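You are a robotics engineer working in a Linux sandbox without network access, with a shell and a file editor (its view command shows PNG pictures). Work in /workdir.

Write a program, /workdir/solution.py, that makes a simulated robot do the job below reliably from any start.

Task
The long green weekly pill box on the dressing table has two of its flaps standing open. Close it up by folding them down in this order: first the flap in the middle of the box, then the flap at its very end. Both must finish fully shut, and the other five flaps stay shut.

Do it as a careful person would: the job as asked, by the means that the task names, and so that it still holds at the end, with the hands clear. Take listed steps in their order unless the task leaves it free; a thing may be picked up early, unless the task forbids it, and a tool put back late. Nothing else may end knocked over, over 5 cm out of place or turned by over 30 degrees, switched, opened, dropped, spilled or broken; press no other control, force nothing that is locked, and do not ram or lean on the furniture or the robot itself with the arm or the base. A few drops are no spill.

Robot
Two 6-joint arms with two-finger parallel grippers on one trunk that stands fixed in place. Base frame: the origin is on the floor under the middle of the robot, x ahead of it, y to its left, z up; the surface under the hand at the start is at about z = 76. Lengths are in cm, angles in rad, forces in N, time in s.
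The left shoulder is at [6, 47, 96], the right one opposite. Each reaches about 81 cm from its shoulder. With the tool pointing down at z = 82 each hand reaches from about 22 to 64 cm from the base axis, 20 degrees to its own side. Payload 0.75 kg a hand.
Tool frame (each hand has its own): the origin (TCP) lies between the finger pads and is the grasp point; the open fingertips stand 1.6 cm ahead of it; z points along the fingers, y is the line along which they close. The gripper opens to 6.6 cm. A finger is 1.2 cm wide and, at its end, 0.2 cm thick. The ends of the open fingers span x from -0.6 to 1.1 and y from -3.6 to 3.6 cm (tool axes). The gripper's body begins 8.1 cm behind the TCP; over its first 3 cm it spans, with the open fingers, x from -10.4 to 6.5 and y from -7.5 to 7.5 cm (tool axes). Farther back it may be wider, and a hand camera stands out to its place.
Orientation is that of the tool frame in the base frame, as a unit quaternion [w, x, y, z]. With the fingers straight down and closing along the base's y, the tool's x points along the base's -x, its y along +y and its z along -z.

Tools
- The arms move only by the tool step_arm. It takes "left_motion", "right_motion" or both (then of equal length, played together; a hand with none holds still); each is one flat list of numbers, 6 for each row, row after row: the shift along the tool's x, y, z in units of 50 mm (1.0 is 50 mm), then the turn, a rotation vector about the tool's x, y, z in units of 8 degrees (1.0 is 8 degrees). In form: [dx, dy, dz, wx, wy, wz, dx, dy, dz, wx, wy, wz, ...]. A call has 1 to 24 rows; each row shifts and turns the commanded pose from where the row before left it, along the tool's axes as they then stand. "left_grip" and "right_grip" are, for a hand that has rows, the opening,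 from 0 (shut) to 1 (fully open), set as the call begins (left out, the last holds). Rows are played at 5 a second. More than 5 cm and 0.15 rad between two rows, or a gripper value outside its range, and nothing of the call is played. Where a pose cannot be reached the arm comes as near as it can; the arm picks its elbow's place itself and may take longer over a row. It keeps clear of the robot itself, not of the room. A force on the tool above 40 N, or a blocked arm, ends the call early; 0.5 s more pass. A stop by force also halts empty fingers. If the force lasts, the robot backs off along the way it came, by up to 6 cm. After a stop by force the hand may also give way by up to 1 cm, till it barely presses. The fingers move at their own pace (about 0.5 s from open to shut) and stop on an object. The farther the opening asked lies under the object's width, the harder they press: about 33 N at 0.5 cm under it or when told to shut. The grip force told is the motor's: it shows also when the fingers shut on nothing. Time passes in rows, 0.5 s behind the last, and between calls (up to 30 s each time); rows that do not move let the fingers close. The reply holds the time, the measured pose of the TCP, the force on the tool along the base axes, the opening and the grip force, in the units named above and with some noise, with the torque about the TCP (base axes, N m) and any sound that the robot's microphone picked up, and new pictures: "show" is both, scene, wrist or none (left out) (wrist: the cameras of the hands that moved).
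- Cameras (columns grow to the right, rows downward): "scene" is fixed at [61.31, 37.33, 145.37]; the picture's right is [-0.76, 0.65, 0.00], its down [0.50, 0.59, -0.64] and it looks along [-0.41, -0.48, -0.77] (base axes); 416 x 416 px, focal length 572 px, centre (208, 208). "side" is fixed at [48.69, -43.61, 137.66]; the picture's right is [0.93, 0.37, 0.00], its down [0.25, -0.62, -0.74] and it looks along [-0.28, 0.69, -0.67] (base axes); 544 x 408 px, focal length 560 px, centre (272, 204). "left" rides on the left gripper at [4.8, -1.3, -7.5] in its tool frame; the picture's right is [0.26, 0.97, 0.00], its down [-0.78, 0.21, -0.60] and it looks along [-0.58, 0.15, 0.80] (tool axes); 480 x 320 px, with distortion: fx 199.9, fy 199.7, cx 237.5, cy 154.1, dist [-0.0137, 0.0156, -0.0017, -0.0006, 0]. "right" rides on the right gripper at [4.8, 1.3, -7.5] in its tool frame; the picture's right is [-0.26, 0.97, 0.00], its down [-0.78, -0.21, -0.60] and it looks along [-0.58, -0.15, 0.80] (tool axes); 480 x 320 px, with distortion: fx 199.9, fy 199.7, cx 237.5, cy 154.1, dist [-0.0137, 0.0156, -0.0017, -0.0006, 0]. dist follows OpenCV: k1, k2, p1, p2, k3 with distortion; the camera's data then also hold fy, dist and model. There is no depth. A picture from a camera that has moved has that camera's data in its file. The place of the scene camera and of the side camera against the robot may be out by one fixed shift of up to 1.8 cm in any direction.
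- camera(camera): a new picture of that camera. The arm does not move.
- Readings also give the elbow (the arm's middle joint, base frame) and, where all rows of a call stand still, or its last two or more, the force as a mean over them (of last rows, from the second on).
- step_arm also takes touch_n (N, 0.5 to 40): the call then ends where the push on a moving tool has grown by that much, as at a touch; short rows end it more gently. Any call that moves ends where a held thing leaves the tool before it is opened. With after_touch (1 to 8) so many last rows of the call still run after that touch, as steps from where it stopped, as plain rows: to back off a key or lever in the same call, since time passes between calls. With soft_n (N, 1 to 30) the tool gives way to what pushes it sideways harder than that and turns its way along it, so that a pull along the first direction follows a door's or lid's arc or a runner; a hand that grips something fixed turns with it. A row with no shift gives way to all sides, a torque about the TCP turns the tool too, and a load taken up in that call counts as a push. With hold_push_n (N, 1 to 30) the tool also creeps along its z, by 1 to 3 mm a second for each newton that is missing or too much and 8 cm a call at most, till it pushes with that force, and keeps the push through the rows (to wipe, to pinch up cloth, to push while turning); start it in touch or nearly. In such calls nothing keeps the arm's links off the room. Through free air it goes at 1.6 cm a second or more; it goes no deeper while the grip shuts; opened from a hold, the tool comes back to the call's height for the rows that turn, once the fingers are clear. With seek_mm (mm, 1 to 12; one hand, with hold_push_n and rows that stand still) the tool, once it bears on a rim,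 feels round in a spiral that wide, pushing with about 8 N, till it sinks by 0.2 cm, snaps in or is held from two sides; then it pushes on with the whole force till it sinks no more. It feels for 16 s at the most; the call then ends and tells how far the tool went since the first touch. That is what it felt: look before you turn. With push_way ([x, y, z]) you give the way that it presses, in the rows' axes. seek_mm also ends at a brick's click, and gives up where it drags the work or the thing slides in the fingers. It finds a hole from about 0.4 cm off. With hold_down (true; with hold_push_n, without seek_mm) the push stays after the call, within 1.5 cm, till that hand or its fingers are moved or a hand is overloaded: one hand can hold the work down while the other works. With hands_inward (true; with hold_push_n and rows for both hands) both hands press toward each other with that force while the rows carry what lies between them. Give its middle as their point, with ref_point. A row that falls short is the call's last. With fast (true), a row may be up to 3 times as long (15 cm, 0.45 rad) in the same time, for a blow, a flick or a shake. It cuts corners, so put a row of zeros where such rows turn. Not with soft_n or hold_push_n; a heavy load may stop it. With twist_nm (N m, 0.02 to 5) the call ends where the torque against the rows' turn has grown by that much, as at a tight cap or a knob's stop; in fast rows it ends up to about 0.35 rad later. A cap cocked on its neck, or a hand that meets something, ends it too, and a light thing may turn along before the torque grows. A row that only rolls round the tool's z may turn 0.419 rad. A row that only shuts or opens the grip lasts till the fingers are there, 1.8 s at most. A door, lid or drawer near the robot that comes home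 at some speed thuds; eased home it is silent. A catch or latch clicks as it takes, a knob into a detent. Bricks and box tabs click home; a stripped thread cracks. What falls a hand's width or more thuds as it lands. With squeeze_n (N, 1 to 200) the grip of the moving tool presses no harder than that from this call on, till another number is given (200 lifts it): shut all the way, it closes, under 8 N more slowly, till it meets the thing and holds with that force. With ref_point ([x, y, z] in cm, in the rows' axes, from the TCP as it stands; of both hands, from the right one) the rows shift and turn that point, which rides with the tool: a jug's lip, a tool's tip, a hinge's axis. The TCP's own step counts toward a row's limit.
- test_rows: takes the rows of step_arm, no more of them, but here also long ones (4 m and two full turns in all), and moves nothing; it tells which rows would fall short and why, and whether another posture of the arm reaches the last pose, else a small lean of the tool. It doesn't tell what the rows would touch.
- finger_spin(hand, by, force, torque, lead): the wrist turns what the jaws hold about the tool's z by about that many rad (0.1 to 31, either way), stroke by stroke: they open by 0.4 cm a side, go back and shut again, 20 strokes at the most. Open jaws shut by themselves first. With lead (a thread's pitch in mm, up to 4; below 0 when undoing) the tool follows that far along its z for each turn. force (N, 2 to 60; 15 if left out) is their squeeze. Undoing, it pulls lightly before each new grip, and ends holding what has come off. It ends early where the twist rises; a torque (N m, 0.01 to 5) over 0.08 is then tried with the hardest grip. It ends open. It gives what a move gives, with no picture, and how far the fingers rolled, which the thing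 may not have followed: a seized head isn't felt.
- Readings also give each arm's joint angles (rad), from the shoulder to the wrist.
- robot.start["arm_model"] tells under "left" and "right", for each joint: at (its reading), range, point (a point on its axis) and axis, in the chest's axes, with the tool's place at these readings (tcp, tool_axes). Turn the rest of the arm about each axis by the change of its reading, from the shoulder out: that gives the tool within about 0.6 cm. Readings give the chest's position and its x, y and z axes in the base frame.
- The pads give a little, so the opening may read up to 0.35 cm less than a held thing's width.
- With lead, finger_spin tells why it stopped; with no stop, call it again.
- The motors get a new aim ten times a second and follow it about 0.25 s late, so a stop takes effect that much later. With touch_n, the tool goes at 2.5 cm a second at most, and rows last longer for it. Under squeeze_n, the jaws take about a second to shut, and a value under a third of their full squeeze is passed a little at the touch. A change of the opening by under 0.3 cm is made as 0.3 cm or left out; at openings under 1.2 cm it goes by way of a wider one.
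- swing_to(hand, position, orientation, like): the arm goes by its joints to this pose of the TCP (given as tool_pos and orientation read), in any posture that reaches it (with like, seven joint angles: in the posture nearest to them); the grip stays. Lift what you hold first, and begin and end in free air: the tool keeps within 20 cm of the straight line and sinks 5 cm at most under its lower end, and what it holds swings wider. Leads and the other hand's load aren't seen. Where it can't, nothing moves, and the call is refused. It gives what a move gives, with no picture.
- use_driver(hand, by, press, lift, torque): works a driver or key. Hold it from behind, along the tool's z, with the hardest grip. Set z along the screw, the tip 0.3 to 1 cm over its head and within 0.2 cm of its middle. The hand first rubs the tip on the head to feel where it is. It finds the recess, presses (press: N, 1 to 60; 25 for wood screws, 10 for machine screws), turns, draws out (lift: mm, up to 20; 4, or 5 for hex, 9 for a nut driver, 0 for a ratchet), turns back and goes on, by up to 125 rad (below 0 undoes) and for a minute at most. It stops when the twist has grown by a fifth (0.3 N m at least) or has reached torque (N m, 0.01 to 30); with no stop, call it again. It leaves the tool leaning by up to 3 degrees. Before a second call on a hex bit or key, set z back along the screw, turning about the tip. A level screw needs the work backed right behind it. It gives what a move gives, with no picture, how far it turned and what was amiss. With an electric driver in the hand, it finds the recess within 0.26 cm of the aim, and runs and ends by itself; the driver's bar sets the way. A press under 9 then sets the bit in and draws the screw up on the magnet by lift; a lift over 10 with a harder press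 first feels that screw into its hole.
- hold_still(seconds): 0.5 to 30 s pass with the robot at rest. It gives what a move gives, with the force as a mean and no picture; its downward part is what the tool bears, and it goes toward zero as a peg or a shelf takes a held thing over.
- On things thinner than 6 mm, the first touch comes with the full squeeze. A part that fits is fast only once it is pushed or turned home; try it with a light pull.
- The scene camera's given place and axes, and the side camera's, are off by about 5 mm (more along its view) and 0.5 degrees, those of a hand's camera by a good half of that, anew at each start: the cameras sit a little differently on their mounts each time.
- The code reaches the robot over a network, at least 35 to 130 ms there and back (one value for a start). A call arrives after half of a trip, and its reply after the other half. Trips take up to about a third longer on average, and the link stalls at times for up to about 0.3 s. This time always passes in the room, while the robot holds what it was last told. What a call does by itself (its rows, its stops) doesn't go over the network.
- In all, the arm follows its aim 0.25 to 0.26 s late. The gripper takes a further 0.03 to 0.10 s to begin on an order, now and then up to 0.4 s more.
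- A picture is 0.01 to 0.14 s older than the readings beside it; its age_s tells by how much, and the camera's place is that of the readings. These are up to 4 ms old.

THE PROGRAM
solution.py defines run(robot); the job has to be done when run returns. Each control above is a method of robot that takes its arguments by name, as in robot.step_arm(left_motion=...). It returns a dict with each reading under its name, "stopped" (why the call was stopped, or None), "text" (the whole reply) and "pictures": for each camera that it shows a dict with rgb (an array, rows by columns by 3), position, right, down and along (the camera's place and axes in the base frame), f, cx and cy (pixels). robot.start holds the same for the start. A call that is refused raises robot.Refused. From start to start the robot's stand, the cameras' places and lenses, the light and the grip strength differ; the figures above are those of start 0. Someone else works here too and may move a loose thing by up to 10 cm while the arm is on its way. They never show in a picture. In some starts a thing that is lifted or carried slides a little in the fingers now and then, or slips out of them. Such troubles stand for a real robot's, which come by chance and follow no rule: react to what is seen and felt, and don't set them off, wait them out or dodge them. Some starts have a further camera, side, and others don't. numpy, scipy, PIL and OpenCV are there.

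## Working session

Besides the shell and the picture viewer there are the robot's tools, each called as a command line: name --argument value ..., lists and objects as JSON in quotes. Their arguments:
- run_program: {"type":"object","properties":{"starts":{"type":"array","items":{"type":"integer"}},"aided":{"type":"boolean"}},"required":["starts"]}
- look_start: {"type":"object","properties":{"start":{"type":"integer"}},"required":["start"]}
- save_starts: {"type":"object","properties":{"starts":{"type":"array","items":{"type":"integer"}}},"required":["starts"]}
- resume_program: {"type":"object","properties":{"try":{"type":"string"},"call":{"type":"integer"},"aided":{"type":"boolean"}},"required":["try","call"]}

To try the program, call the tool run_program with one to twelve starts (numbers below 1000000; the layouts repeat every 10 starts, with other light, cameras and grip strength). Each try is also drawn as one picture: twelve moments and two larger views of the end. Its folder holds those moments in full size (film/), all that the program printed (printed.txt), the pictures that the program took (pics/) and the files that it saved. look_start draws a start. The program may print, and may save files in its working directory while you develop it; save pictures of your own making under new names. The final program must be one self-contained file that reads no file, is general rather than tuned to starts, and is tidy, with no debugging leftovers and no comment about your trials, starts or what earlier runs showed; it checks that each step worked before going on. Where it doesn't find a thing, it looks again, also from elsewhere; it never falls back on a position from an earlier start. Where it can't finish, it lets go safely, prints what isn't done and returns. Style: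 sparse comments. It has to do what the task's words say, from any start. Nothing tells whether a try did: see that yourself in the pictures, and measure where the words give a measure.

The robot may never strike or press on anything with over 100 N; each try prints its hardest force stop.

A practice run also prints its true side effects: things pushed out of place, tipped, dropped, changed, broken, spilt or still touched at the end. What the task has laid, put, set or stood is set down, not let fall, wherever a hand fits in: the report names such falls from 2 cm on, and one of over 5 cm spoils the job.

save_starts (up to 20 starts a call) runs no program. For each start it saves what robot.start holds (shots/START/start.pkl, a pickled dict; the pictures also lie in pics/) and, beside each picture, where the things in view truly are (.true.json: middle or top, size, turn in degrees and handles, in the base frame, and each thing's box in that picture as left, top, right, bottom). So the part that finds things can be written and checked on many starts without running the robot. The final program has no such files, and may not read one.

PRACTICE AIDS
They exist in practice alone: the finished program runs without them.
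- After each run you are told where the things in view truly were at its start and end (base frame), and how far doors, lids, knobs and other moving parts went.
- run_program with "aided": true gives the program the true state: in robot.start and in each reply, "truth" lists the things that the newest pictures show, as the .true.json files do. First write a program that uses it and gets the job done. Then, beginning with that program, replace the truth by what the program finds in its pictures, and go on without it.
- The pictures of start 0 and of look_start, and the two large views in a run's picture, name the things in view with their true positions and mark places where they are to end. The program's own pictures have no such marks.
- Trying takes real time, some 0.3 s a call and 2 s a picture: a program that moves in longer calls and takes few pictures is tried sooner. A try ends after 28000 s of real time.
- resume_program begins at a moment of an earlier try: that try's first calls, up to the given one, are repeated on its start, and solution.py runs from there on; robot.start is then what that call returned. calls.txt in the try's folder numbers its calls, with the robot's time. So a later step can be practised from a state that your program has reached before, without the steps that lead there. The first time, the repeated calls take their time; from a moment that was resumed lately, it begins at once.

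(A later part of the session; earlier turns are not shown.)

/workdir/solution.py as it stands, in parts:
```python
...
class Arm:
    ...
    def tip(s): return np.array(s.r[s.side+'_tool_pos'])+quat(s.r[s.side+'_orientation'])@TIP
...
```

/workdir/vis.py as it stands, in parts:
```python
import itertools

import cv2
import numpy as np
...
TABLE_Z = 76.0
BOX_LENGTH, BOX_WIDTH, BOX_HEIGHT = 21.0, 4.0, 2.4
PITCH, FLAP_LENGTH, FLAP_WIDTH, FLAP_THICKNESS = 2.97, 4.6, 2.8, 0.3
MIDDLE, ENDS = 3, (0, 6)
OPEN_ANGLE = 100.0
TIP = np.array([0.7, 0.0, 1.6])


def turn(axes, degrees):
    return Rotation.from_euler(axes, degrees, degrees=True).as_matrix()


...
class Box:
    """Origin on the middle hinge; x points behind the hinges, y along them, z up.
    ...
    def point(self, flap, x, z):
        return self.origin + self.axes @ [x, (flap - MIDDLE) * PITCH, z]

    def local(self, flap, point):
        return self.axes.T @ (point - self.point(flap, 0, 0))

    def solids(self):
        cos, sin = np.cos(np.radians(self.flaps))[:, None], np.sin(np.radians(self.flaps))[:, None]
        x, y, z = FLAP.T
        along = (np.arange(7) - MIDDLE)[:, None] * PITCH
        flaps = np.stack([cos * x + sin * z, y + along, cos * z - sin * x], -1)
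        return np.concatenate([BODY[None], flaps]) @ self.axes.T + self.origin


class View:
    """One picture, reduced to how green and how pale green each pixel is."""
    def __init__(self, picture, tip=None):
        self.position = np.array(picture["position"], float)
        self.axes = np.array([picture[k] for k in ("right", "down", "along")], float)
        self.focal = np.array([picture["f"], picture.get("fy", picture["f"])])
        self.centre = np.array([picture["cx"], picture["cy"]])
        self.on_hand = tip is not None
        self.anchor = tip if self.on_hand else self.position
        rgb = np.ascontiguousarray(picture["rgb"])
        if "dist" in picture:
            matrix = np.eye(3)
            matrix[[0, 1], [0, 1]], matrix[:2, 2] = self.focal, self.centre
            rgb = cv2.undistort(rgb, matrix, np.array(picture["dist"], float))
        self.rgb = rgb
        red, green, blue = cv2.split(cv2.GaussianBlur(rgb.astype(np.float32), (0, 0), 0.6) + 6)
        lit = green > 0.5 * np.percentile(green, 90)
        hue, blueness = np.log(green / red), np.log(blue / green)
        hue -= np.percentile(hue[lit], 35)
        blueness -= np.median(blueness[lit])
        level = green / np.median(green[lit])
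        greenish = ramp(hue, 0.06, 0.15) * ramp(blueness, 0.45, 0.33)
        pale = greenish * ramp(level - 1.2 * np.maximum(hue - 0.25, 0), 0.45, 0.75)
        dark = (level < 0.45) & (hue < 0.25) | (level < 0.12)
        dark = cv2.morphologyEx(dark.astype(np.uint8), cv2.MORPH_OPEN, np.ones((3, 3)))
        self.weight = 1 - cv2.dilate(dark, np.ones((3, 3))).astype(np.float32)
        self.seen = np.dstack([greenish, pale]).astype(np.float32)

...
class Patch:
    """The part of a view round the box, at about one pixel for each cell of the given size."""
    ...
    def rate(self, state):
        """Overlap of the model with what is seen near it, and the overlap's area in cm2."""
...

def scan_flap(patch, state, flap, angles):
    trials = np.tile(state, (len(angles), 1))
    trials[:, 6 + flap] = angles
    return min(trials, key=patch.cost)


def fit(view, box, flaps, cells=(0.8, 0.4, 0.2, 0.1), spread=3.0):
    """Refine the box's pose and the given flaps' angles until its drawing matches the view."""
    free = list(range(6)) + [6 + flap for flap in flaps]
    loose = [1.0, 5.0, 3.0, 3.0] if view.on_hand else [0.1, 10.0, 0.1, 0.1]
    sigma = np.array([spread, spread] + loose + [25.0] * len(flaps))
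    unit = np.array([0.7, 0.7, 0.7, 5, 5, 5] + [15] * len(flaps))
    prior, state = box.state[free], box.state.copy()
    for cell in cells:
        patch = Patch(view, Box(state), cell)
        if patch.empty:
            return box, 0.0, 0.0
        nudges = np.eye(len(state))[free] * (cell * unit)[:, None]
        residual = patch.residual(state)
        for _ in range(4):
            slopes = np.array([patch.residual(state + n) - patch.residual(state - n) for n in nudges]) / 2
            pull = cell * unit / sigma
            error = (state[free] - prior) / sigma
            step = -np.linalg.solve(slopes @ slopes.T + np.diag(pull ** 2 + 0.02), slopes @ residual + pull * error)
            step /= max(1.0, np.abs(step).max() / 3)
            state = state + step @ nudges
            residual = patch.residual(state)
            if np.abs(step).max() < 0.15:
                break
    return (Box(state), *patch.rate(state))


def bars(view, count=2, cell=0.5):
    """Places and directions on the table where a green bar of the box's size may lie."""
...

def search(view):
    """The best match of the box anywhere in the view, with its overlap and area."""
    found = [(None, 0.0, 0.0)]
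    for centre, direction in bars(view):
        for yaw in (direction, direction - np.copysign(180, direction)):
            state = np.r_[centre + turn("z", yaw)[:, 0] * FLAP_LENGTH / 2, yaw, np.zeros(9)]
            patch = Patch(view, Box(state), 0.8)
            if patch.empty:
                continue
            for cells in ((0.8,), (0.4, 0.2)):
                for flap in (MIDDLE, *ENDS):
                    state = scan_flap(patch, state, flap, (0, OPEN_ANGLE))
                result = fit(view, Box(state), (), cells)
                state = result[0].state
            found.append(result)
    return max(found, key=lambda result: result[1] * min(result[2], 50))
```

View /workdir/pics/a.png

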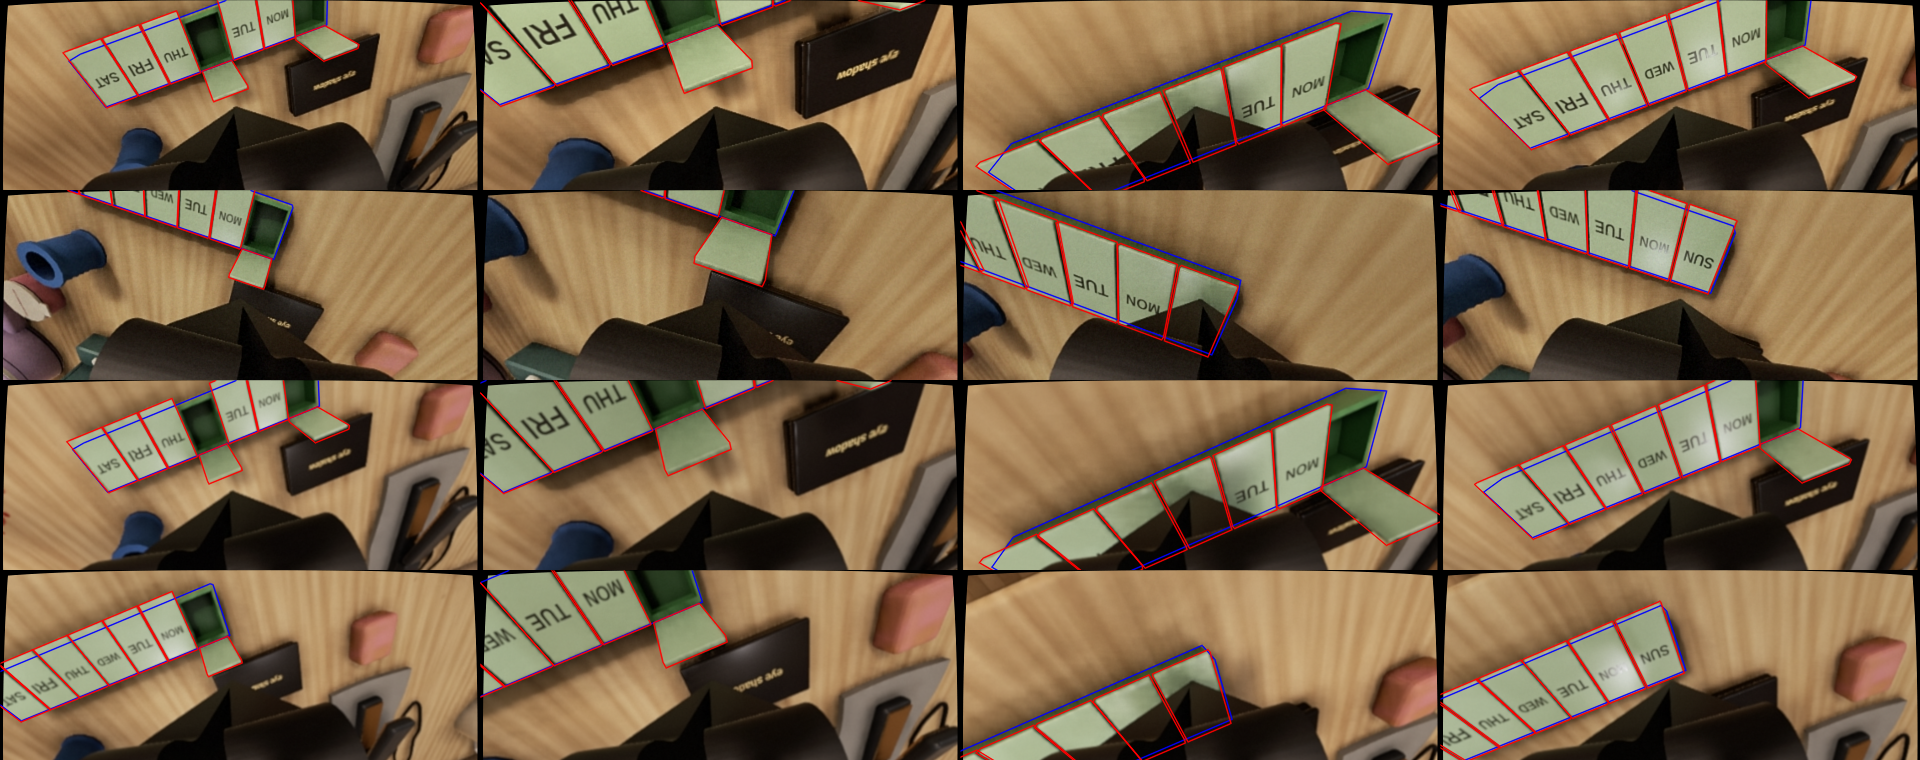

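```bash
cd /workdir; python3 - <<'E'
v=open('vis.py').read()
head=v[:v.index('def search(view):')]
head=head.replace('import itertools\n','"""Folds down the two open flaps of the weekly pill box: the middle one, then the end one."""\nimport itertools\n',1)
head=head.replace('''TIP = np.array([0.7, 0.0, 1.6])
''','''GOOD_OVERLAP = 0.85

TIP = np.array([0.7, 0.0, 1.6])  # leading corner of the shut fingertips, in tool axes
SIGHT = np.array([-0.41, 0.0, 0.91])  # the hand camera's line of sight past that corner
DOWN = np.diag([-1.0, 1.0, -1.0])

# Fingertip path as (behind the hinge, above the hinge), in cm.
HOVER_HEIGHT = 7.5
SWEEP = ((1.2, 3.2), (0.3, 3.2), (-0.6, 3.1), (-1.5, 2.8), (-2.3, 2.4), (-2.9, 1.9), (-3.3, 1.5))
PRESS_X = -3.3
PRESS_LIMIT = 32.0
ATTEMPTS = 5
''')
head=head.replace("        self.rgb = rgb\n","")
head=head.replace("def scan_flap(patch, state, flap, angles):\n    trials = np.tile(state, (len(angles), 1))\n    trials[:, 6 + flap] = angles\n    return min(trials, key=patch.cost)\n",
'''def scan_flap(view, box, flap):
    """The box with that flap at the angle that suits the view best."""
    patch = Patch(view, box, 0.3)
    if patch.empty:
        return box
    trials = np.tile(box.state, (12, 1))
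    trials[:, 6 + flap] = np.arange(0, 120, 10)
    return Box(min(trials, key=patch.cost))
''')
head=head.replace('''def fit(view, box, flaps, cells=(0.8, 0.4, 0.2, 0.1), spread=3.0):''','''def fit(view, box, flaps, cells, spread):''')
head=head.replace("            return box, 0.0, 0.0\n","            return Match(box, 0.0, 0.0)\n").replace("    return (Box(state), *patch.rate(state))","    return Match(Box(state), *patch.rate(state))")
head=head.replace("import itertools\n","import itertools\nfrom collections import namedtuple\n",1)
head=head.replace("\n\ndef turn(axes",'\nMatch = namedtuple("Match", "box overlap area")\n\n\nclass Unfinished(Exception):\n    pass\n\n\ndef turn(axes',1)
tail='''def guesses(view, known):
    for centre, direction in bars(view):
        for yaw in (direction, direction - np.copysign(180, direction)):
            pose = np.r_[centre + turn("z", yaw)[:, 0] * FLAP_LENGTH / 2, yaw, 0, 0]
            if known is None:
                for end in ENDS:
                    yield Box(np.r_[pose, OPEN_ANGLE * np.isin(range(7), (MIDDLE, end))])
            elif np.cos(np.radians(yaw - known.yaw)) >= 0:
                yield Box(np.r_[pose, known.flaps])


def search(views, known=None):
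    """The box, wherever one of the views shows it well, or None.

    Without an earlier sighting, its middle flap and either end flap must stand open.
    """
    matches = [fit(view, guess, (), (0.8, 0.4, 0.2), 3.0) for view in views for guess in guesses(view, known)]
    matches = [m for m in matches if m.overlap >= GOOD_OVERLAP and m.area >= 45]
    return max(matches, key=lambda m: m.overlap * min(m.area, 70)).box if matches else None


def track(view, box, flap):
    """The box and that flap's angle from a close view, or None if it is not where it was."""
    free = sorted({flap, *np.flatnonzero(box.flaps > 45)})
    match = fit(view, scan_flap(view, box, flap), free, (0.4, 0.2, 0.1), 1.0)
    shift = np.linalg.norm(match.box.point(flap, 0, 0) - box.point(flap, 0, 0))
    return match.box if match.overlap >= GOOD_OVERLAP and match.area >= 15 and shift < 2.5 else None


class Hand:
    """An arm with shut fingers, steered by its fingertip; aim and axes are the commanded pose."""

    def __init__(self, robot, side):
        self.robot, self.side = robot, side
        self.sign = 1 if side == "left" else -1
        start = robot.start
        model = start["arm_model"][side]
        shoulder, elbow, wrist = np.array(model["point"])[[1, 3, 5]]
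        self.shoulder = start["chest position"] + shoulder @ np.array(start["chest axes"])
        self.span = np.linalg.norm(elbow - shoulder) + np.linalg.norm(wrist - elbow)
        self.wrist = np.array([0, 0, -np.linalg.norm(model["tcp"] - wrist)]) - TIP
        self.read(start)
        self.aim, self.axes = self.tip, self.read_axes

    def read(self, reply):
        self.reply = reply
        w, x, y, z = reply[f"{self.side}_orientation"]
        self.read_axes = Rotation.from_quat([x, y, z, w]).as_matrix()
        self.tip = reply[f"{self.side}_tool_pos"] + self.read_axes @ TIP
        self.force = np.array(reply.get(f"{self.side}_mean force", reply[f"{self.side}_force"]))

    def stretch(self, tip, axes):
        return np.linalg.norm(tip + axes @ self.wrist - self.shoulder) / self.span

    def move(self, aim, axes=None, step=3.0, rest=0):
        """Command a straight move; False if it was stopped or fell short."""
        axes = self.axes if axes is None else axes
        shift = (aim - axes @ TIP) - (self.aim - self.axes @ TIP)
        spin = Rotation.from_matrix(self.axes.T @ axes).as_rotvec()
        count = int(np.ceil(max(1, np.linalg.norm(shift) / step, np.linalg.norm(spin) / 0.12)))
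        rows = []
        for index in range(count):
            now = self.axes @ Rotation.from_rotvec(spin * index / count).as_matrix()
            rows.append(np.r_[now.T @ shift / 5, spin / np.radians(8)] / count)
        rows += [np.zeros(6)] * rest
        self.aim, self.axes = np.array(aim, float), axes
        for first in range(0, len(rows), 24):
            motion = np.ravel(rows[first:first + 24]).tolist()
            self.read(self.robot.step_arm(**{f"{self.side}_motion": motion, f"{self.side}_grip": 0.0}))
            if self.reply["stopped"]:
                break
        if self.reply["stopped"] or np.linalg.norm(self.tip - self.aim) > 8:
            self.aim, self.axes = self.tip, self.read_axes
            return False
        return True

    def steer(self, target, **options):
        """Move, allowing for how far the soft joints leave the tip from its command."""
        return self.move(target + self.aim - self.tip, **options)

    def nudge(self, spot, rise, rest=0):
        """Raise or lower the command while the tip is kept over the spot."""
        return self.steer(np.r_[spot[:2], self.tip[2] + rise], step=0.8, rest=rest)

    def rise(self):
        clear = TABLE_Z + BOX_HEIGHT + HOVER_HEIGHT + 2
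        if self.aim[2] < clear:
            self.move(np.r_[self.aim[:2], clear], step=1.5)

    def park(self):
        place = np.array([30.0, 30.0 * self.sign, TABLE_Z + 23])
        if np.linalg.norm(self.aim - place) > 1:
            self.rise()
            self.move(place, DOWN, rest=2)

    def look(self):
        return View(self.robot.camera(camera=self.side)["pictures"][self.side], self.tip)


def lookout(box, flap, axes):
    return box.point(flap, 4.5, 0) - 15 * axes @ SIGHT


def choose_posture(hands, box, flap):
    """The hand and the most upright tool axes that reach round the flap with room to spare."""
    standing = [other - flap for other in range(7) if other != flap and box.flaps[other] > 45]
    options = []
    for hand, lean, pitch in itertools.product(hands, range(-20, 21, 5), range(6, 37, 3)):
        if abs(lean) > 10 and any(lean * way < 0 for way in standing):
            continue
        axes = box.axes @ turn("yx", [-pitch, lean]) @ DOWN
        places = (box.point(flap, 3.3, HOVER_HEIGHT), lookout(box, flap, axes))
        stretch = max(hand.stretch(place, axes) for place in places)
        cost = lean ** 2 + 3 * pitch ** 2 + 1500 * stretch + 3e5 * max(0, stretch - 0.93)
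        options.append((cost, stretch, hand, axes))
    _, stretch, hand, axes = min(options, key=lambda option: option[0])
    if stretch > 0.99:
        raise Unfinished("the box is out of reach")
    return hand, axes


class Job:
    def __init__(self, robot):
        self.robot = robot
        self.hands = [Hand(robot, "left"), Hand(robot, "right")]
        self.fixed = [name for name in ("scene", "side") if name in robot.start["pictures"]]
        self.box = None
        self.known = None

    def fixed_views(self):
        return [View(self.robot.camera(camera=name)["pictures"][name]) for name in self.fixed]

    def ways_to_look(self):
        if self.box is None:
            pictures = self.robot.start["pictures"]
            yield [View(pictures[name]) for name in self.fixed] + [
                View(pictures[hand.side], hand.tip) for hand in self.hands if hand.side in pictures]
        for hand in self.hands:
            hand.park()
        yield self.fixed_views() + [hand.look() for hand in self.hands]
        for hand in self.hands:
            for x, y, pitch in ((30, 8, 0), (36, 10, 18), (42, 14, 32), (34, 36, 15)):
                hand.move(np.array([x, y * hand.sign, TABLE_Z + 21]), turn("y", -pitch) @ DOWN, rest=2)
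                yield [hand.look()]
            hand.park()

    def find(self):
        for views in self.ways_to_look():
            box = search(views, self.known)
            if box is not None:
                self.box = box
                return
        raise Unfinished("the pill box was not found")

    def survey(self, flap):
        """Bring a hand's camera over the flap, following the box if it has moved."""
        for _ in range(6):
            hand, axes = choose_posture(self.hands, self.box, flap)
            for other in self.hands:
                if other is not hand:
                    other.park()
            hand.rise()
            hand.move(lookout(self.box, flap, axes), axes, rest=2)
            view = hand.look()
            box = search([view], self.known)
            if box is None:
                self.find()
                continue
            moved = np.linalg.norm(box.solids() - self.box.solids(), axis=-1).max()
            self.box = box
            if moved < 3.5 and self.update(view, flap):
                return hand
        raise Unfinished("no clear close view of the pill box was had")

    def update(self, view, flap):
        box = track(view, self.box, flap)
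        if box is not None:
            self.box = self.known = box
        return box is not None

    def settle(self, hand, flap, x, z, step=1.0):
        """Move the tip to a place by the flap and measure the box anew from there."""
        return hand.steer(self.box.point(flap, x, z), step=step, rest=2) and self.update(hand.look(), flap)

    def fold(self, hand, flap):
        """Put the tip behind the flap and sweep it over until it lies on its catch."""
        if self.box.flaps[flap] < 20:
            return (self.settle(hand, flap, PRESS_X, 4.0, step=2.0)
                    and self.settle(hand, flap, *SWEEP[-1]) and self.box.flaps[flap] < 40)
        tool = self.box.axes.T @ hand.axes[:, 2]
        edge = -FLAP_LENGTH * np.cos(np.radians(max(self.box.flaps[flap], 90))) + FLAP_THICKNESS
        behind = edge + 1.6 + 1.4 * tool[0] / -tool[2]
        if not self.settle(hand, flap, behind, HOVER_HEIGHT, step=2.0):
            return False
        if not (hand.steer(self.box.point(flap, behind, 5.3), step=1.0) and self.settle(hand, flap, behind, 3.4)):
            return False
        # The arm sags as it turns back, so the first step aims high.
        path = [(behind - 0.8, 4.0)] + [(x, 3.3) for x in np.arange(behind - 1.6, SWEEP[0][0] + 0.4, -0.8)]
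        if not all(hand.steer(self.box.point(flap, x, z), step=0.9) for x, z in path + list(SWEEP[:-1])):
            return False
        return self.settle(hand, flap, *SWEEP[-1]) and self.box.flaps[flap] < 40

    def press(self, hand, flap):
        """Press the lying flap home, ease off, and tell whether it stays shut."""
        spot = self.box.point(flap, PRESS_X, FLAP_THICKNESS)
        clicked = False
        for _ in range(25):
            moved = hand.nudge(spot, -0.5 if hand.force[2] < 7 else -0.35, rest=2)
            clicked = "click" in str(hand.reply.get("heard"))
            if clicked or not moved or hand.force[2] > PRESS_LIMIT or hand.tip[2] < spot[2] - 1.5:
                break
        if clicked and moved and hand.force[2] < PRESS_LIMIT:
            hand.nudge(spot, -0.25, rest=1)
        for _ in range(15):
            if hand.tip[2] > spot[2] + 0.9:
                break
            hand.nudge(spot, 0.7)
        # A flap that only rests on its catch stands about 5 degrees open.
        return self.settle(hand, flap, PRESS_X, 1.8) and self.box.flaps[flap] < (10 if clicked else 2.5)

    def shut(self, flap):
        for _ in range(ATTEMPTS):
            hand = self.survey(flap)
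            if self.fold(hand, flap) and self.press(hand, flap):
                self.box.flaps[flap] = 0
                return
        raise Unfinished("it did not click home")

    def open_flaps(self):
        """The flaps that a last look at the whole box shows open."""
        view = self.survey(MIDDLE).look()
        return [flap for flap in range(7) if scan_flap(view, self.box, flap).flaps[flap] > 15]

    def withdraw(self):
        for hand in self.hands:
            try:
                hand.park()
            except self.robot.Refused as refusal:
                print(f"The {hand.side} hand could not be parked: {refusal}")


def run(robot):
    job = Job(robot)
    left_to_do = ["shutting the middle flap", "shutting the end flap", "the last check"]
    try:
        job.find()
        job.shut(MIDDLE)
        left_to_do.pop(0)
        job.shut(max(ENDS, key=lambda end: job.box.flaps[end]))
        left_to_do.pop(0)
        still_open = job.open_flaps()
        if still_open:
            raise Unfinished(f"flaps {still_open} look open")
        print("Both flaps are shut: the middle one first, then the end one.")
    except (Unfinished, robot.Refused) as reason:
        print(f"Not done: {', '.join(left_to_do)} ({reason}).")
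    finally:
        job.withdraw()
'''
open('core.py','w').write(head+tail)
E
cat > devtail.py <<'E'


import pickle
_LOG=[];_OUT=[]
def _say(*a): _OUT.append(' '.join(map(str,a)))
_move=Hand.move
def _m(self,aim,*a,**k):
    ok=_move(self,aim,*a,**k)
    _say('  mv',self.side[0],self.reply['t'],self.tip.round(2),(self.tip-self.aim).round(2),self.force.round(0),ok,self.reply['stopped'] or '',self.reply.get('heard',''))
    return ok
Hand.move=_m
_fit=fit
def fit(view,box,flaps,cells,spread):
    m=_fit(view,box,flaps,cells,spread)
    _say('FIT' if spread<2 else ' fit',f'q{m.overlap:.2f} a{m.area:.0f}',m.box.state[:6].round(1),m.box.flaps[::3].round(1),m.box.local(3,view.anchor).round(2) if spread<2 else '')
    if spread<2:_LOG.append((view.anchor,m.box.state,m.overlap,m.area))
    return m
_run=run
def run(robot):
    try:_run(robot)
    finally:
        open('trace.txt','w').write('\n'.join(_OUT)+'\n')
E
cat core.py devtail.py > solution.py; python3 -c "import solution"
```

```text
(no output)
```

run_program --starts '[20,21,22]'

```text
start 20: the program ran to its end; ended at 96 s after 79 calls; force stops 0; side effects: none; picture: runs/004_start20/film.png
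truly, at the start (base frame, cm): spare green wednesday lid middle [43.5, -2.0, 80.7], turned to 100.0 degrees (shut 0.0, open 115.0); spare green sunday lid middle [43.5, 6.9, 80.7], turned to 100.0 degrees (shut 0.0, open 115.0); spare green monday lid middle [40.7, 3.9, 78.6], turned to -0.0 degrees (shut 0.0, open 115.0); spare green saturday lid middle [40.7, -10.9, 78.6], turned to -0.0 degrees (shut 0.0, open 115.0); spare green friday lid middle [40.7, -8.0, 78.6], turned to -0.0 degrees (shut 0.0, open 115.0); spare green tuesday lid middle [40.7, 1.0, 78.6], turned to -0.0 degrees (shut 0.0, open 115.0); spare green thursday lid middle [40.7, -5.0, 78.6], turned to -0.0 degrees (shut 0.0, open 115.0); hair roller middle [49.0, -13.0, 79.1], turned 180.0 degrees; eye shadow lid middle [48.9, 10.0, 77.5], turned to -0.0 degrees (shut 0.0, open 115.0); eye shadow middle [49.0, 10.0, 76.5], turned -90.0 degrees; pill organizer middle [41.0, -2.0, 77.2], turned -90.0 degrees; makeup sponge middle [49.0, 24.0, 77.4]; remover pot lid middle [58.0, -21.9, 79.4], turned to -0.0 degrees (shut 0.0, open 150.0); remover pad pot middle [58.0, -22.0, 77.5], turned 180.0 degrees; hair brush middle [44.0, 45.0, 77.0], turned -100.0 degrees; wax pot middle [50.0, -39.0, 79.5], turned 180.0 degrees
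truly, at the end (base frame, cm): spare green wednesday lid middle [40.0, -2.0, 78.6], turned to -0.0 degrees (shut 0.0, open 115.0); spare green sunday lid middle [40.0, 6.9, 78.6], turned to -0.0 degrees (shut 0.0, open 115.0); hair brush middle [44.0, 45.0, 77.0], turned -100.0 degrees; makeup sponge middle [49.0, 24.0, 77.4]; spare green saturday lid middle [40.0, -10.9, 78.6], turned to -0.0 degrees (shut 0.0, open 115.0); spare green friday lid middle [40.0, -8.0, 78.6], turned to -0.0 degrees (shut 0.0, open 115.0); hair roller middle [49.0, -13.0, 79.1], turned 180.0 degrees; spare green thursday lid middle [40.0, -5.0, 78.6], turned to -0.0 degrees (shut 0.0, open 115.0); spare green monday lid middle [40.0, 3.9, 78.6], turned to -0.0 degrees (shut 0.0, open 115.0); eye shadow lid middle [48.9, 10.0, 77.5], turned to -0.0 degrees (shut 0.0, open 115.0); eye shadow middle [49.0, 10.0, 76.5], turned -90.0 degrees; remover pad pot middle [58.0, -22.0, 77.5], turned 180.0 degrees; spare green tuesday lid middle [40.0, 0.9, 78.6], turned to -0.0 degrees (shut 0.0, open 115.0); pill organizer middle [40.3, -2.0, 77.2], turned -90.0 degrees; flat iron jaw middle [65.9, 24.7, 81.6], turned to 12.0 degrees (shut 12.0, open 0.0); roller case button middle [65.0, -12.0, 80.3], slid to -0.0 (shut 0.0, open 0.3)
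truly, parts that move: spare green wednesday lid turns from 0 (shut) to 115 (open) degrees: 100 at the start, -0 to 100 on the way, -0 at the end; spare green sunday lid turns from 0 (shut) to 115 (open) degrees: 100 at the start, -0 to 100.1 on the way, -0 at the end; spare green monday lid turns from 0 (shut) to 115 (open) degrees: -0 at the start, -0 to -0 on the way, -0 at the end; spare green saturday lid turns from 0 (shut) to 115 (open) degrees: -0 at the start, -0 to -0 on the way, -0 at the end; spare green friday lid turns from 0 (shut) to 115 (open) degrees: -0 at the start, -0 to -0 on the way, -0 at the end; spare green tuesday lid turns from 0 (shut) to 115 (open) degrees: -0 at the start, -0 to -0 on the way, -0 at the end; spare green thursday lid turns from 0 (shut) to 115 (open) degrees: -0 at the start, -0 to -0 on the way, -0 at the end; eye shadow lid turns from 0 (shut) to 115 (open) degrees: -0 at the start, -0 to -0 on the way, -0 at the end
Both flaps are shut: the middle one first, then the end one.

start 21: the program ran to its end; ended at 72 s after 68 calls; force stops 0; side effects: none; picture: runs/004_start21/film.png
truly, at the start (base frame, cm): spare green wednesday lid middle [38.5, -12.0, 80.7], turned to 100.0 degrees (shut 0.0, open 115.0); spare green sunday lid middle [38.5, -3.1, 80.7], turned to 100.0 degrees (shut 0.0, open 115.0); spare green saturday lid middle [35.7, -20.9, 78.6], turned to -0.0 degrees (shut 0.0, open 115.0); spare green friday lid middle [35.7, -18.0, 78.6], turned to -0.0 degrees (shut 0.0, open 115.0); spare green thursday lid middle [35.7, -15.0, 78.6], turned to -0.0 degrees (shut 0.0, open 115.0); hair roller middle [44.0, -23.0, 79.1], turned 180.0 degrees; spare green monday lid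 middle [35.7, -6.1, 78.6], turned to -0.0 degrees (shut 0.0, open 115.0); spare green tuesday lid middle [35.7, -9.0, 78.6], turned to -0.0 degrees (shut 0.0, open 115.0); pill organizer middle [36.0, -12.0, 77.2], turned -90.0 degrees; eye shadow lid middle [43.9, 0.0, 77.5], turned to -0.0 degrees (shut 0.0, open 115.0); makeup sponge middle [44.0, 14.0, 77.4]; eye shadow middle [44.0, 0.0, 76.5], turned -90.0 degrees; remover pot lid middle [53.0, -31.9, 79.4], turned to -0.0 degrees (shut 0.0, open 150.0); remover pad pot middle [53.0, -32.0, 77.5], turned 180.0 degrees; roller case button middle [60.0, -22.0, 80.3], slid to -0.0 (shut 0.0, open 0.3); hair brush middle [39.0, 35.0, 77.0], turned -100.0 degrees
truly, at the end (base frame, cm): spare green wednesday lid middle [34.7, -13.8, 78.6], turned to -0.0 degrees (shut 0.0, open 115.0); spare green sunday lid middle [34.7, -4.9, 78.6], turned to -0.0 degrees (shut 0.0, open 115.0); spare green saturday lid middle [34.8, -22.7, 78.6], turned to -0.0 degrees (shut 0.0, open 115.0); spare green friday lid middle [34.7, -19.8, 78.6], turned to -0.0 degrees (shut 0.0, open 115.0); hair brush middle [39.0, 35.0, 77.0], turned -100.0 degrees; spare green thursday lid middle [34.7, -16.8, 78.6], turned to -0.0 degrees (shut 0.0, open 115.0); hair roller middle [44.0, -23.0, 79.1], turned 180.0 degrees; pill organizer middle [35.0, -13.8, 77.2], turned -90.0 degrees; spare green tuesday lid middle [34.7, -10.9, 78.6], turned to -0.0 degrees (shut 0.0, open 115.0); spare green monday lid middle [34.7, -7.9, 78.6], turned to -0.0 degrees (shut 0.0, open 115.0); makeup sponge middle [44.0, 14.0, 77.4]; wax pot middle [45.0, -49.0, 79.5], turned 180.0 degrees; flat iron jaw middle [60.9, 14.7, 81.6], turned to 12.0 degrees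 (shut 12.0, open 0.0); eye shadow lid middle [43.9, 0.0, 77.5], turned to -0.0 degrees (shut 0.0, open 115.0); diffuser button middle [62.2, 42.2, 78.8], slid to -0.0 (shut 0.0, open 0.3); eye shadow middle [44.0, 0.0, 76.5], turned -90.0 degrees
truly, parts that move: spare green wednesday lid turns from 0 (shut) to 115 (open) degrees: 100 at the start, -0 to 100 on the way, -0 at the end; spare green sunday lid turns from 0 (shut) to 115 (open) degrees: 100 at the start, -0 to 100.6 on the way, -0 at the end; spare green saturday lid turns from 0 (shut) to 115 (open) degrees: -0 at the start, -0 to -0 on the way, -0 at the end; spare green friday lid turns from 0 (shut) to 115 (open) degrees: -0 at the start, -0 to -0 on the way, -0 at the end; spare green thursday lid turns from 0 (shut) to 115 (open) degrees: -0 at the start, -0 to -0 on the way, -0 at the end; spare green monday lid turns from 0 (shut) to 115 (open) degrees: -0 at the start, -0 to -0 on the way, -0 at the end; spare green tuesday lid turns from 0 (shut) to 115 (open) degrees: -0 at the start, -0 to -0 on the way, -0 at the end; eye shadow lid turns from 0 (shut) to 115 (open) degrees: -0 at the start, -0 to -0 on the way, -0 at the end
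Both flaps are shut: the middle one first, then the end one.

start 22: the program ran to its end; ended at 76 s after 69 calls; force stops 0; side effects: none; picture: runs/004_start22/film.png
truly, at the start (base frame, cm): spare green wednesday lid middle [38.5, -7.0, 80.7], turned to 100.0 degrees (shut 0.0, open 115.0); spare green sunday lid middle [38.5, 1.9, 80.7], turned to 100.0 degrees (shut 0.0, open 115.0); spare green monday lid middle [35.7, -1.1, 78.6], turned to -0.0 degrees (shut 0.0, open 115.0); eye shadow lid middle [43.9, 5.0, 77.5], turned to -0.0 degrees (shut 0.0, open 115.0); spare green tuesday lid middle [35.7, -4.0, 78.6], turned to -0.0 degrees (shut 0.0, open 115.0); eye shadow middle [44.0, 5.0, 76.5], turned -90.0 degrees; makeup sponge middle [44.0, 19.0, 77.4]; pill organizer middle [36.0, -7.0, 77.2], turned -90.0 degrees; spare green thursday lid middle [35.7, -10.0, 78.6], turned to -0.0 degrees (shut 0.0, open 115.0); spare green saturday lid middle [35.7, -15.9, 78.6], turned to -0.0 degrees (shut 0.0, open 115.0); spare green friday lid middle [35.7, -13.0, 78.6], turned to -0.0 degrees (shut 0.0, open 115.0); hair roller middle [44.0, -18.0, 79.1], turned 180.0 degrees; flat iron jaw middle [60.9, 19.7, 81.6], turned to 12.0 degrees (shut 12.0, open 0.0); hair brush middle [39.0, 40.0, 77.0], turned -100.0 degrees; remover pot lid middle [53.0, -26.9, 79.4], turned to -0.0 degrees (shut 0.0, open 150.0); hair roller middle [65.8, -2.0, 81.1], turned 180.0 degrees
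truly, at the end (base frame, cm): spare green wednesday lid middle [35.1, -6.6, 78.6], turned to -0.0 degrees (shut 0.0, open 115.0); spare green sunday lid middle [35.0, 2.4, 78.6], turned to -0.0 degrees (shut 0.0, open 115.0); spare green saturday lid middle [35.1, -15.5, 78.6], turned to -0.0 degrees (shut 0.0, open 115.0); hair roller middle [44.0, -18.0, 79.1], turned 180.0 degrees; spare green friday lid middle [35.1, -12.5, 78.6], turned to -0.0 degrees (shut 0.0, open 115.0); makeup sponge middle [44.0, 19.0, 77.4]; wax pot middle [45.0, -44.0, 79.5], turned 180.0 degrees; spare green thursday lid middle [35.1, -9.5, 78.6], turned to -0.0 degrees (shut 0.0, open 115.0); remover pot lid middle [53.0, -26.9, 79.4], turned to -0.0 degrees (shut 0.0, open 150.0); remover pad pot middle [53.0, -27.0, 77.5], turned 180.0 degrees; pill organizer middle [35.4, -6.6, 77.2], turned -90.0 degrees; spare green tuesday lid middle [35.1, -3.6, 78.6], turned to -0.0 degrees (shut 0.0, open 115.0); wax warmer dial middle [58.5, -38.0, 80.0], turned to 0.0 degrees (shut 0.0, open 120.0); eye shadow lid middle [43.9, 5.0, 77.5], turned to -0.0 degrees (shut 0.0, open 115.0); spare green monday lid middle [35.1, -0.6, 78.6], turned to -0.0 degrees (shut 0.0, open 115.0); eye shadow middle [44.0, 5.0, 76.5], turned -90.0 degrees
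truly, parts that move: spare green wednesday lid turns from 0 (shut) to 115 (open) degrees: 100 at the start, -0 to 100 on the way, -0 at the end; spare green sunday lid turns from 0 (shut) to 115 (open) degrees: 100 at the start, -0 to 100 on the way, -0 at the end; spare green monday lid turns from 0 (shut) to 115 (open) degrees: -0 at the start, -0 to -0 on the way, -0 at the end; eye shadow lid turns from 0 (shut) to 115 (open) degrees: -0 at the start, -0 to -0 on the way, -0 at the end; spare green tuesday lid turns from 0 (shut) to 115 (open) degrees: -0 at the start, -0 to -0 on the way, -0 at the end; spare green thursday lid turns from 0 (shut) to 115 (open) degrees: -0 at the start, -0 to -0 on the way, -0 at the end; spare green saturday lid turns from 0 (shut) to 115 (open) degrees: -0 at the start, -0 to -0 on the way, -0 at the end; spare green friday lid turns from 0 (shut) to 115 (open) degrees: -0 at the start, -0 to -0 on the way, -0 at the end
Both flaps are shut: the middle one first, then the end one.
```

```bash
cd /workdir; grep -v '^ fit' runs/004_start20/trace.txt | awk '/FIT|click|False/ || NR<6' | cut -c1-150; echo; grep -v '^ fit' runs/004_start21/trace.txt | sed -n '44,82p' | cut -c1-130
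```

```text
  mv l 3.6 [30.11 29.92 98.7 ] [ 0.11 -0.08 -0.3 ] [ 13. -10.   4.] True  
  mv r 5.8 [38.68 -4.22 92.11] [0.07 0.21 0.74] [2. 3. 6.] True  
FIT q0.96 a141 [42.3 -1.7 78.9  0.7 -1.8  1.4] [  0.   99.6 102.1] [-3.65 -2.43 13.24]
  mv r 8.4 [44.88 -1.89 85.96] [-0.25  0.03  0.33] [-17. -18.  -2.] True  
FIT q0.97 a99 [42.9 -1.8 78.7  0.6 -1.9 -1.6] [ 0.  96.5 95.9] [ 2.   -0.14  7.29]
FIT q0.96 a57 [42.9 -1.8 78.4  0.2 -1.4 -3.4] [ 0.  94.5 92.7] [3.12 0.08 3.68]
FIT q0.93 a102 [42.6 -1.7 78.7  0.6 -1.8  0.9] [  0.  17. 100.] [-2.92  0.    1.34]
  mv r 35.2 [39.32 -1.6  78.98] [0.85 1.44 2.49] [ 9. 14. 17.] True  click
FIT q0.94 a100 [42.4 -2.3 78.7  0.7 -1.9  0.7] [ 0.  -0.4 99.5] [-3.17  0.57  1.48]
FIT q0.96 a151 [42.9 -2.3 78.8  0.6 -1.6  1.8] [ 0.   0.  99.4] [-3.86 10.29 13.  ]
FIT q0.97 a24 [43.  -2.4 78.9  0.3 -1.6  1.5] [ 0.   0.  99.4] [2.81 8.72 7.59]
FIT q0.98 a32 [43.  -2.3 78.8 -0.3 -0.4  1.4] [ 0.   0.  99.2] [2.73 8.89 3.44]
FIT q0.95 a116 [43.1 -2.4 78.6  0.  -0.8  0.9] [ 0.   0.  27.4] [-3.28  9.01  1.76]
  mv l 77.7 [40.04  6.27 78.64] [ 0.6  -0.59  1.63] [ 6. -6. 13.] True  click
FIT q0.96 a120 [42.5 -1.8 78.7  0.3 -1.2  1.3] [0.  0.  1.5] [-2.62  8.29  1.32]
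FIT q0.98 a139 [41.8 -1.6 79.   0.6 -1.   0.7] [ 0.  -0.7  0. ] [-2.33 -3.63 12.52]

  mv r 47.2 [35.65 -4.32 80.86] [-0.03 -0.42 -1.56] [14. 18. -4.] True  
  mv r 48.0 [34.91 -4.27 80.38] [-0.04 -0.43 -1.56] [12. 17. -4.] True  
  mv r 48.8 [34.38 -4.23 79.94] [ 0.03 -0.39 -1.5 ] [11. 18. -5.] True  
  mv r 50.0 [33.86 -4.35 79.49] [-0.02 -0.44 -1.49] [12. 17. -5.] True  
FIT q0.96 a80 [ 37.7 -12.8  77.9   2.8   2.8   3.5] [ 0.   0.  16.9] [-3.42  8.66  1.61]
  mv r 51.4 [33.88 -4.2  79.52] [-0.1  -0.55 -0.96] [-1. -2. -3.] True  
  mv r 52.6 [34.06 -3.92 79.65] [-0.01 -0.38 -0.33] [ -6. -10.   1.] True  
  mv r 53.8 [34.19 -3.66 79.65] [0.21 0.05 0.17] [3. 5. 3.] True  
  mv r 55.0 [33.94 -4.08 78.95] [ 0.18  0.07 -0.03] [4. 7. 2.] True  
  mv r 56.1 [33.94 -4.04 78.73] [0.16 0.12 0.25] [3. 6. 4.] True  
  mv r 57.4 [34.03 -3.93 78.65] [0.22 0.29 0.67] [1. 2. 6.] True  
  mv r 58.6 [34.01 -3.92 78.44] [0.27 0.47 0.96] [ 2.  5. 10.] True  
  mv r 59.8 [34.01 -3.9  78.28] [0.31 0.66 1.15] [ 4.  8. 13.] True  click
  mv r 60.8 [34.   -3.9  78.28] [0.34 0.86 1.4 ] [ 4. 10. 14.] True  
  mv r 61.6 [33.96 -4.02 78.27] [0.34 0.93 0.69] [ 9. 16.  5.] True  
  mv r 62.4 [33.83 -4.42 78.27] [ 0.2   0.61 -0.01] [ 8. 14.  0.] True  
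  mv r 63.2 [33.61 -4.87 78.3 ] [-0.16 -0.17 -0.68] [-4. -6. -3.] True  
  mv r 64.2 [34.14 -4.07 79.55] [ 0.02 -0.15 -0.13] [ -9. -15.   0.] True  
  mv r 65.4 [34.12 -4.09 79.57] [ 0.17 -0.14 -0.24] [-4. -8. -0.] True  
FIT q0.98 a98 [ 37.4 -13.8  77.9   3.    2.8   2.8] [ 0.   0.  -1.3] [-2.8   9.84  1.63]
  mv r 67.4 [33.89 -4.37 85.9 ] [-0.06 -0.43 -2.  ] [ 0. -1. -8.] True  
  mv r 69.2 [ 34.26 -14.92  89.91] [-0.19  0.12 -0.91] [11. 13. -0.] True  
FIT q0.98 a135 [ 36.4 -14.1  78.    2.9   2.7   5.1] [0.  2.6 0. ] [-2.16 -0.73 11.95]
  mv r 71.8 [ 30.18 -29.73  98.66] [ 0.18  0.27 -0.34] [11.  8.  2.] True  
```

```bash
cd /workdir; python3 - <<'E'
s=open('core.py').read()
def rep(a,b):
    global s
    assert s.count(a)==1,(s.count(a),a)
    s=s.replace(a,b)
rep('''def search(views, known=None):
    """The box, wherever one of the views shows it well, or None.

    Without an earlier sighting, its middle flap and either end flap must stand open.
    """
    matches = [fit(view, guess, (), (0.8, 0.4, 0.2), 3.0) for view in views for guess in guesses(view, known)]
    matches = [m for m in matches if m.overlap >= GOOD_OVERLAP and m.area >= 45]
''','''def search(views, known, flap):
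    """The box, wherever one of the views shows it well, or None.

    Until it is known from close by, its middle flap and either end flap must stand open.
    After that, only the given flap may have changed its angle.
    """
    matches = []
    for view in views:
        for guess in guesses(view, known):
            box = fit(view, guess, (), (0.8, 0.4), 3.0).box
            if known is not None:
                box = scan_flap(view, box, flap)
            matches.append(fit(view, box, (), (0.4, 0.2), 3.0))
    matches = [m for m in matches if m.overlap >= GOOD_OVERLAP and m.area >= 45]
''')
rep("    def find(self):","    def find(self, flap):")
rep("box = search(views, self.known)","box = search(views, self.known, flap)")
rep("box = search([view], self.known)","box = search([view], self.known, flap)")
rep("                self.find()\n","                self.find(flap)\n")
rep("        job.find()\n","        job.find(MIDDLE)\n")
rep('''        behind = edge + 1.6 + 1.4 * tool[0] / -tool[2]
        if not self.settle(hand, flap, behind, HOVER_HEIGHT, step=2.0):
            return False
        if not (hand.steer(self.box.point(flap, behind, 5.3), step=1.0) and self.settle(hand, flap, behind, 3.4)):
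            return False
        # The arm sags as it turns back, so the first step aims high.
        path = [(behind - 0.8, 4.0)] + [(x, 3.3) for x in np.arange(behind - 1.6, SWEEP[0][0] + 0.4, -0.8)]
        if not all(hand.steer(self.box.point(flap, x, z), step=0.9) for x, z in path + list(SWEEP[:-1])):
            return False
        return self.settle(hand, flap, *SWEEP[-1]) and self.box.flaps[flap] < 40
''','''        behind = edge + 1.5 + tool[0] / -tool[2]
        # The arm sags as it turns back, so the sweep begins high and goes in short steps.
        lead_in = zip(np.arange(behind - 0.8, SWEEP[0][0] + 0.3, -0.8), itertools.chain([4.1], itertools.repeat(3.3)))
        return (self.settle(hand, flap, behind, HOVER_HEIGHT, step=2.0)
                and hand.steer(self.box.point(flap, behind, 5.8), step=1.0)
                and self.settle(hand, flap, behind, 4.3)
                and all(hand.steer(self.box.point(flap, x, z), step=0.9) for x, z in [*lead_in, *SWEEP[:-1]])
                and self.settle(hand, flap, *SWEEP[-1]) and self.box.flaps[flap] < 40)
''')
rep('''        for _ in range(15):
            if hand.tip[2] > spot[2] + 0.9:
                break
            hand.nudge(spot, 0.7)
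''','''        for _ in range(25):
            if hand.tip[2] > spot[2] + 0.6:
                break
            hand.nudge(spot, 0.35)
''')
open('core.py','w').write(s)
E
cat > dragtail.py <<'E'


# practice only: the hand drags the box away, then the program goes on with its stale estimate
_fold=Job.fold
_plans={0:(3,2,0,9),1:(6,5,0,8),2:(3,0,-3.5,-1)}
def _f(self,hand,flap):
    if not hasattr(self,'kind'):
        self.kind=0 if self.box.origin[0]>40.5 else (1 if self.box.origin[1]<-9.5 else 2)
    when,cell,dx,dy=_plans[self.kind]
    if flap==when and not getattr(self,'dragged',0):
        self.dragged=1;aim,axes=hand.aim.copy(),hand.axes.copy();b=self.box
        spot=b.point(cell,-2.9,0.3)
        hand.steer(b.point(cell,-2.9,7),step=2);hand.steer(b.point(cell,-2.9,3),step=1);hand.steer(b.point(cell,-2.9,1.2),step=1)
        for _ in range(12):
            hand.nudge(spot,-0.4,rest=2)
            if hand.force[2]>8:break
        d=np.array([dx,dy,0.]);n=int(np.linalg.norm(d))+1
        for i in range(n): hand.nudge(spot+d*(i+1)/n,np.clip((hand.force[2]-7)*0.08,-0.4,0.4),rest=2)
        for _ in range(8): hand.nudge(spot+d,0.5)
        hand.rise();hand.move(aim,axes,rest=2);_say('DRAGGED')
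    return _fold(self,hand,flap)
Job.fold=_f
E
cat core.py devtail.py dragtail.py > solution.py; python3 -c "import solution"
```

```text
(no output)
```

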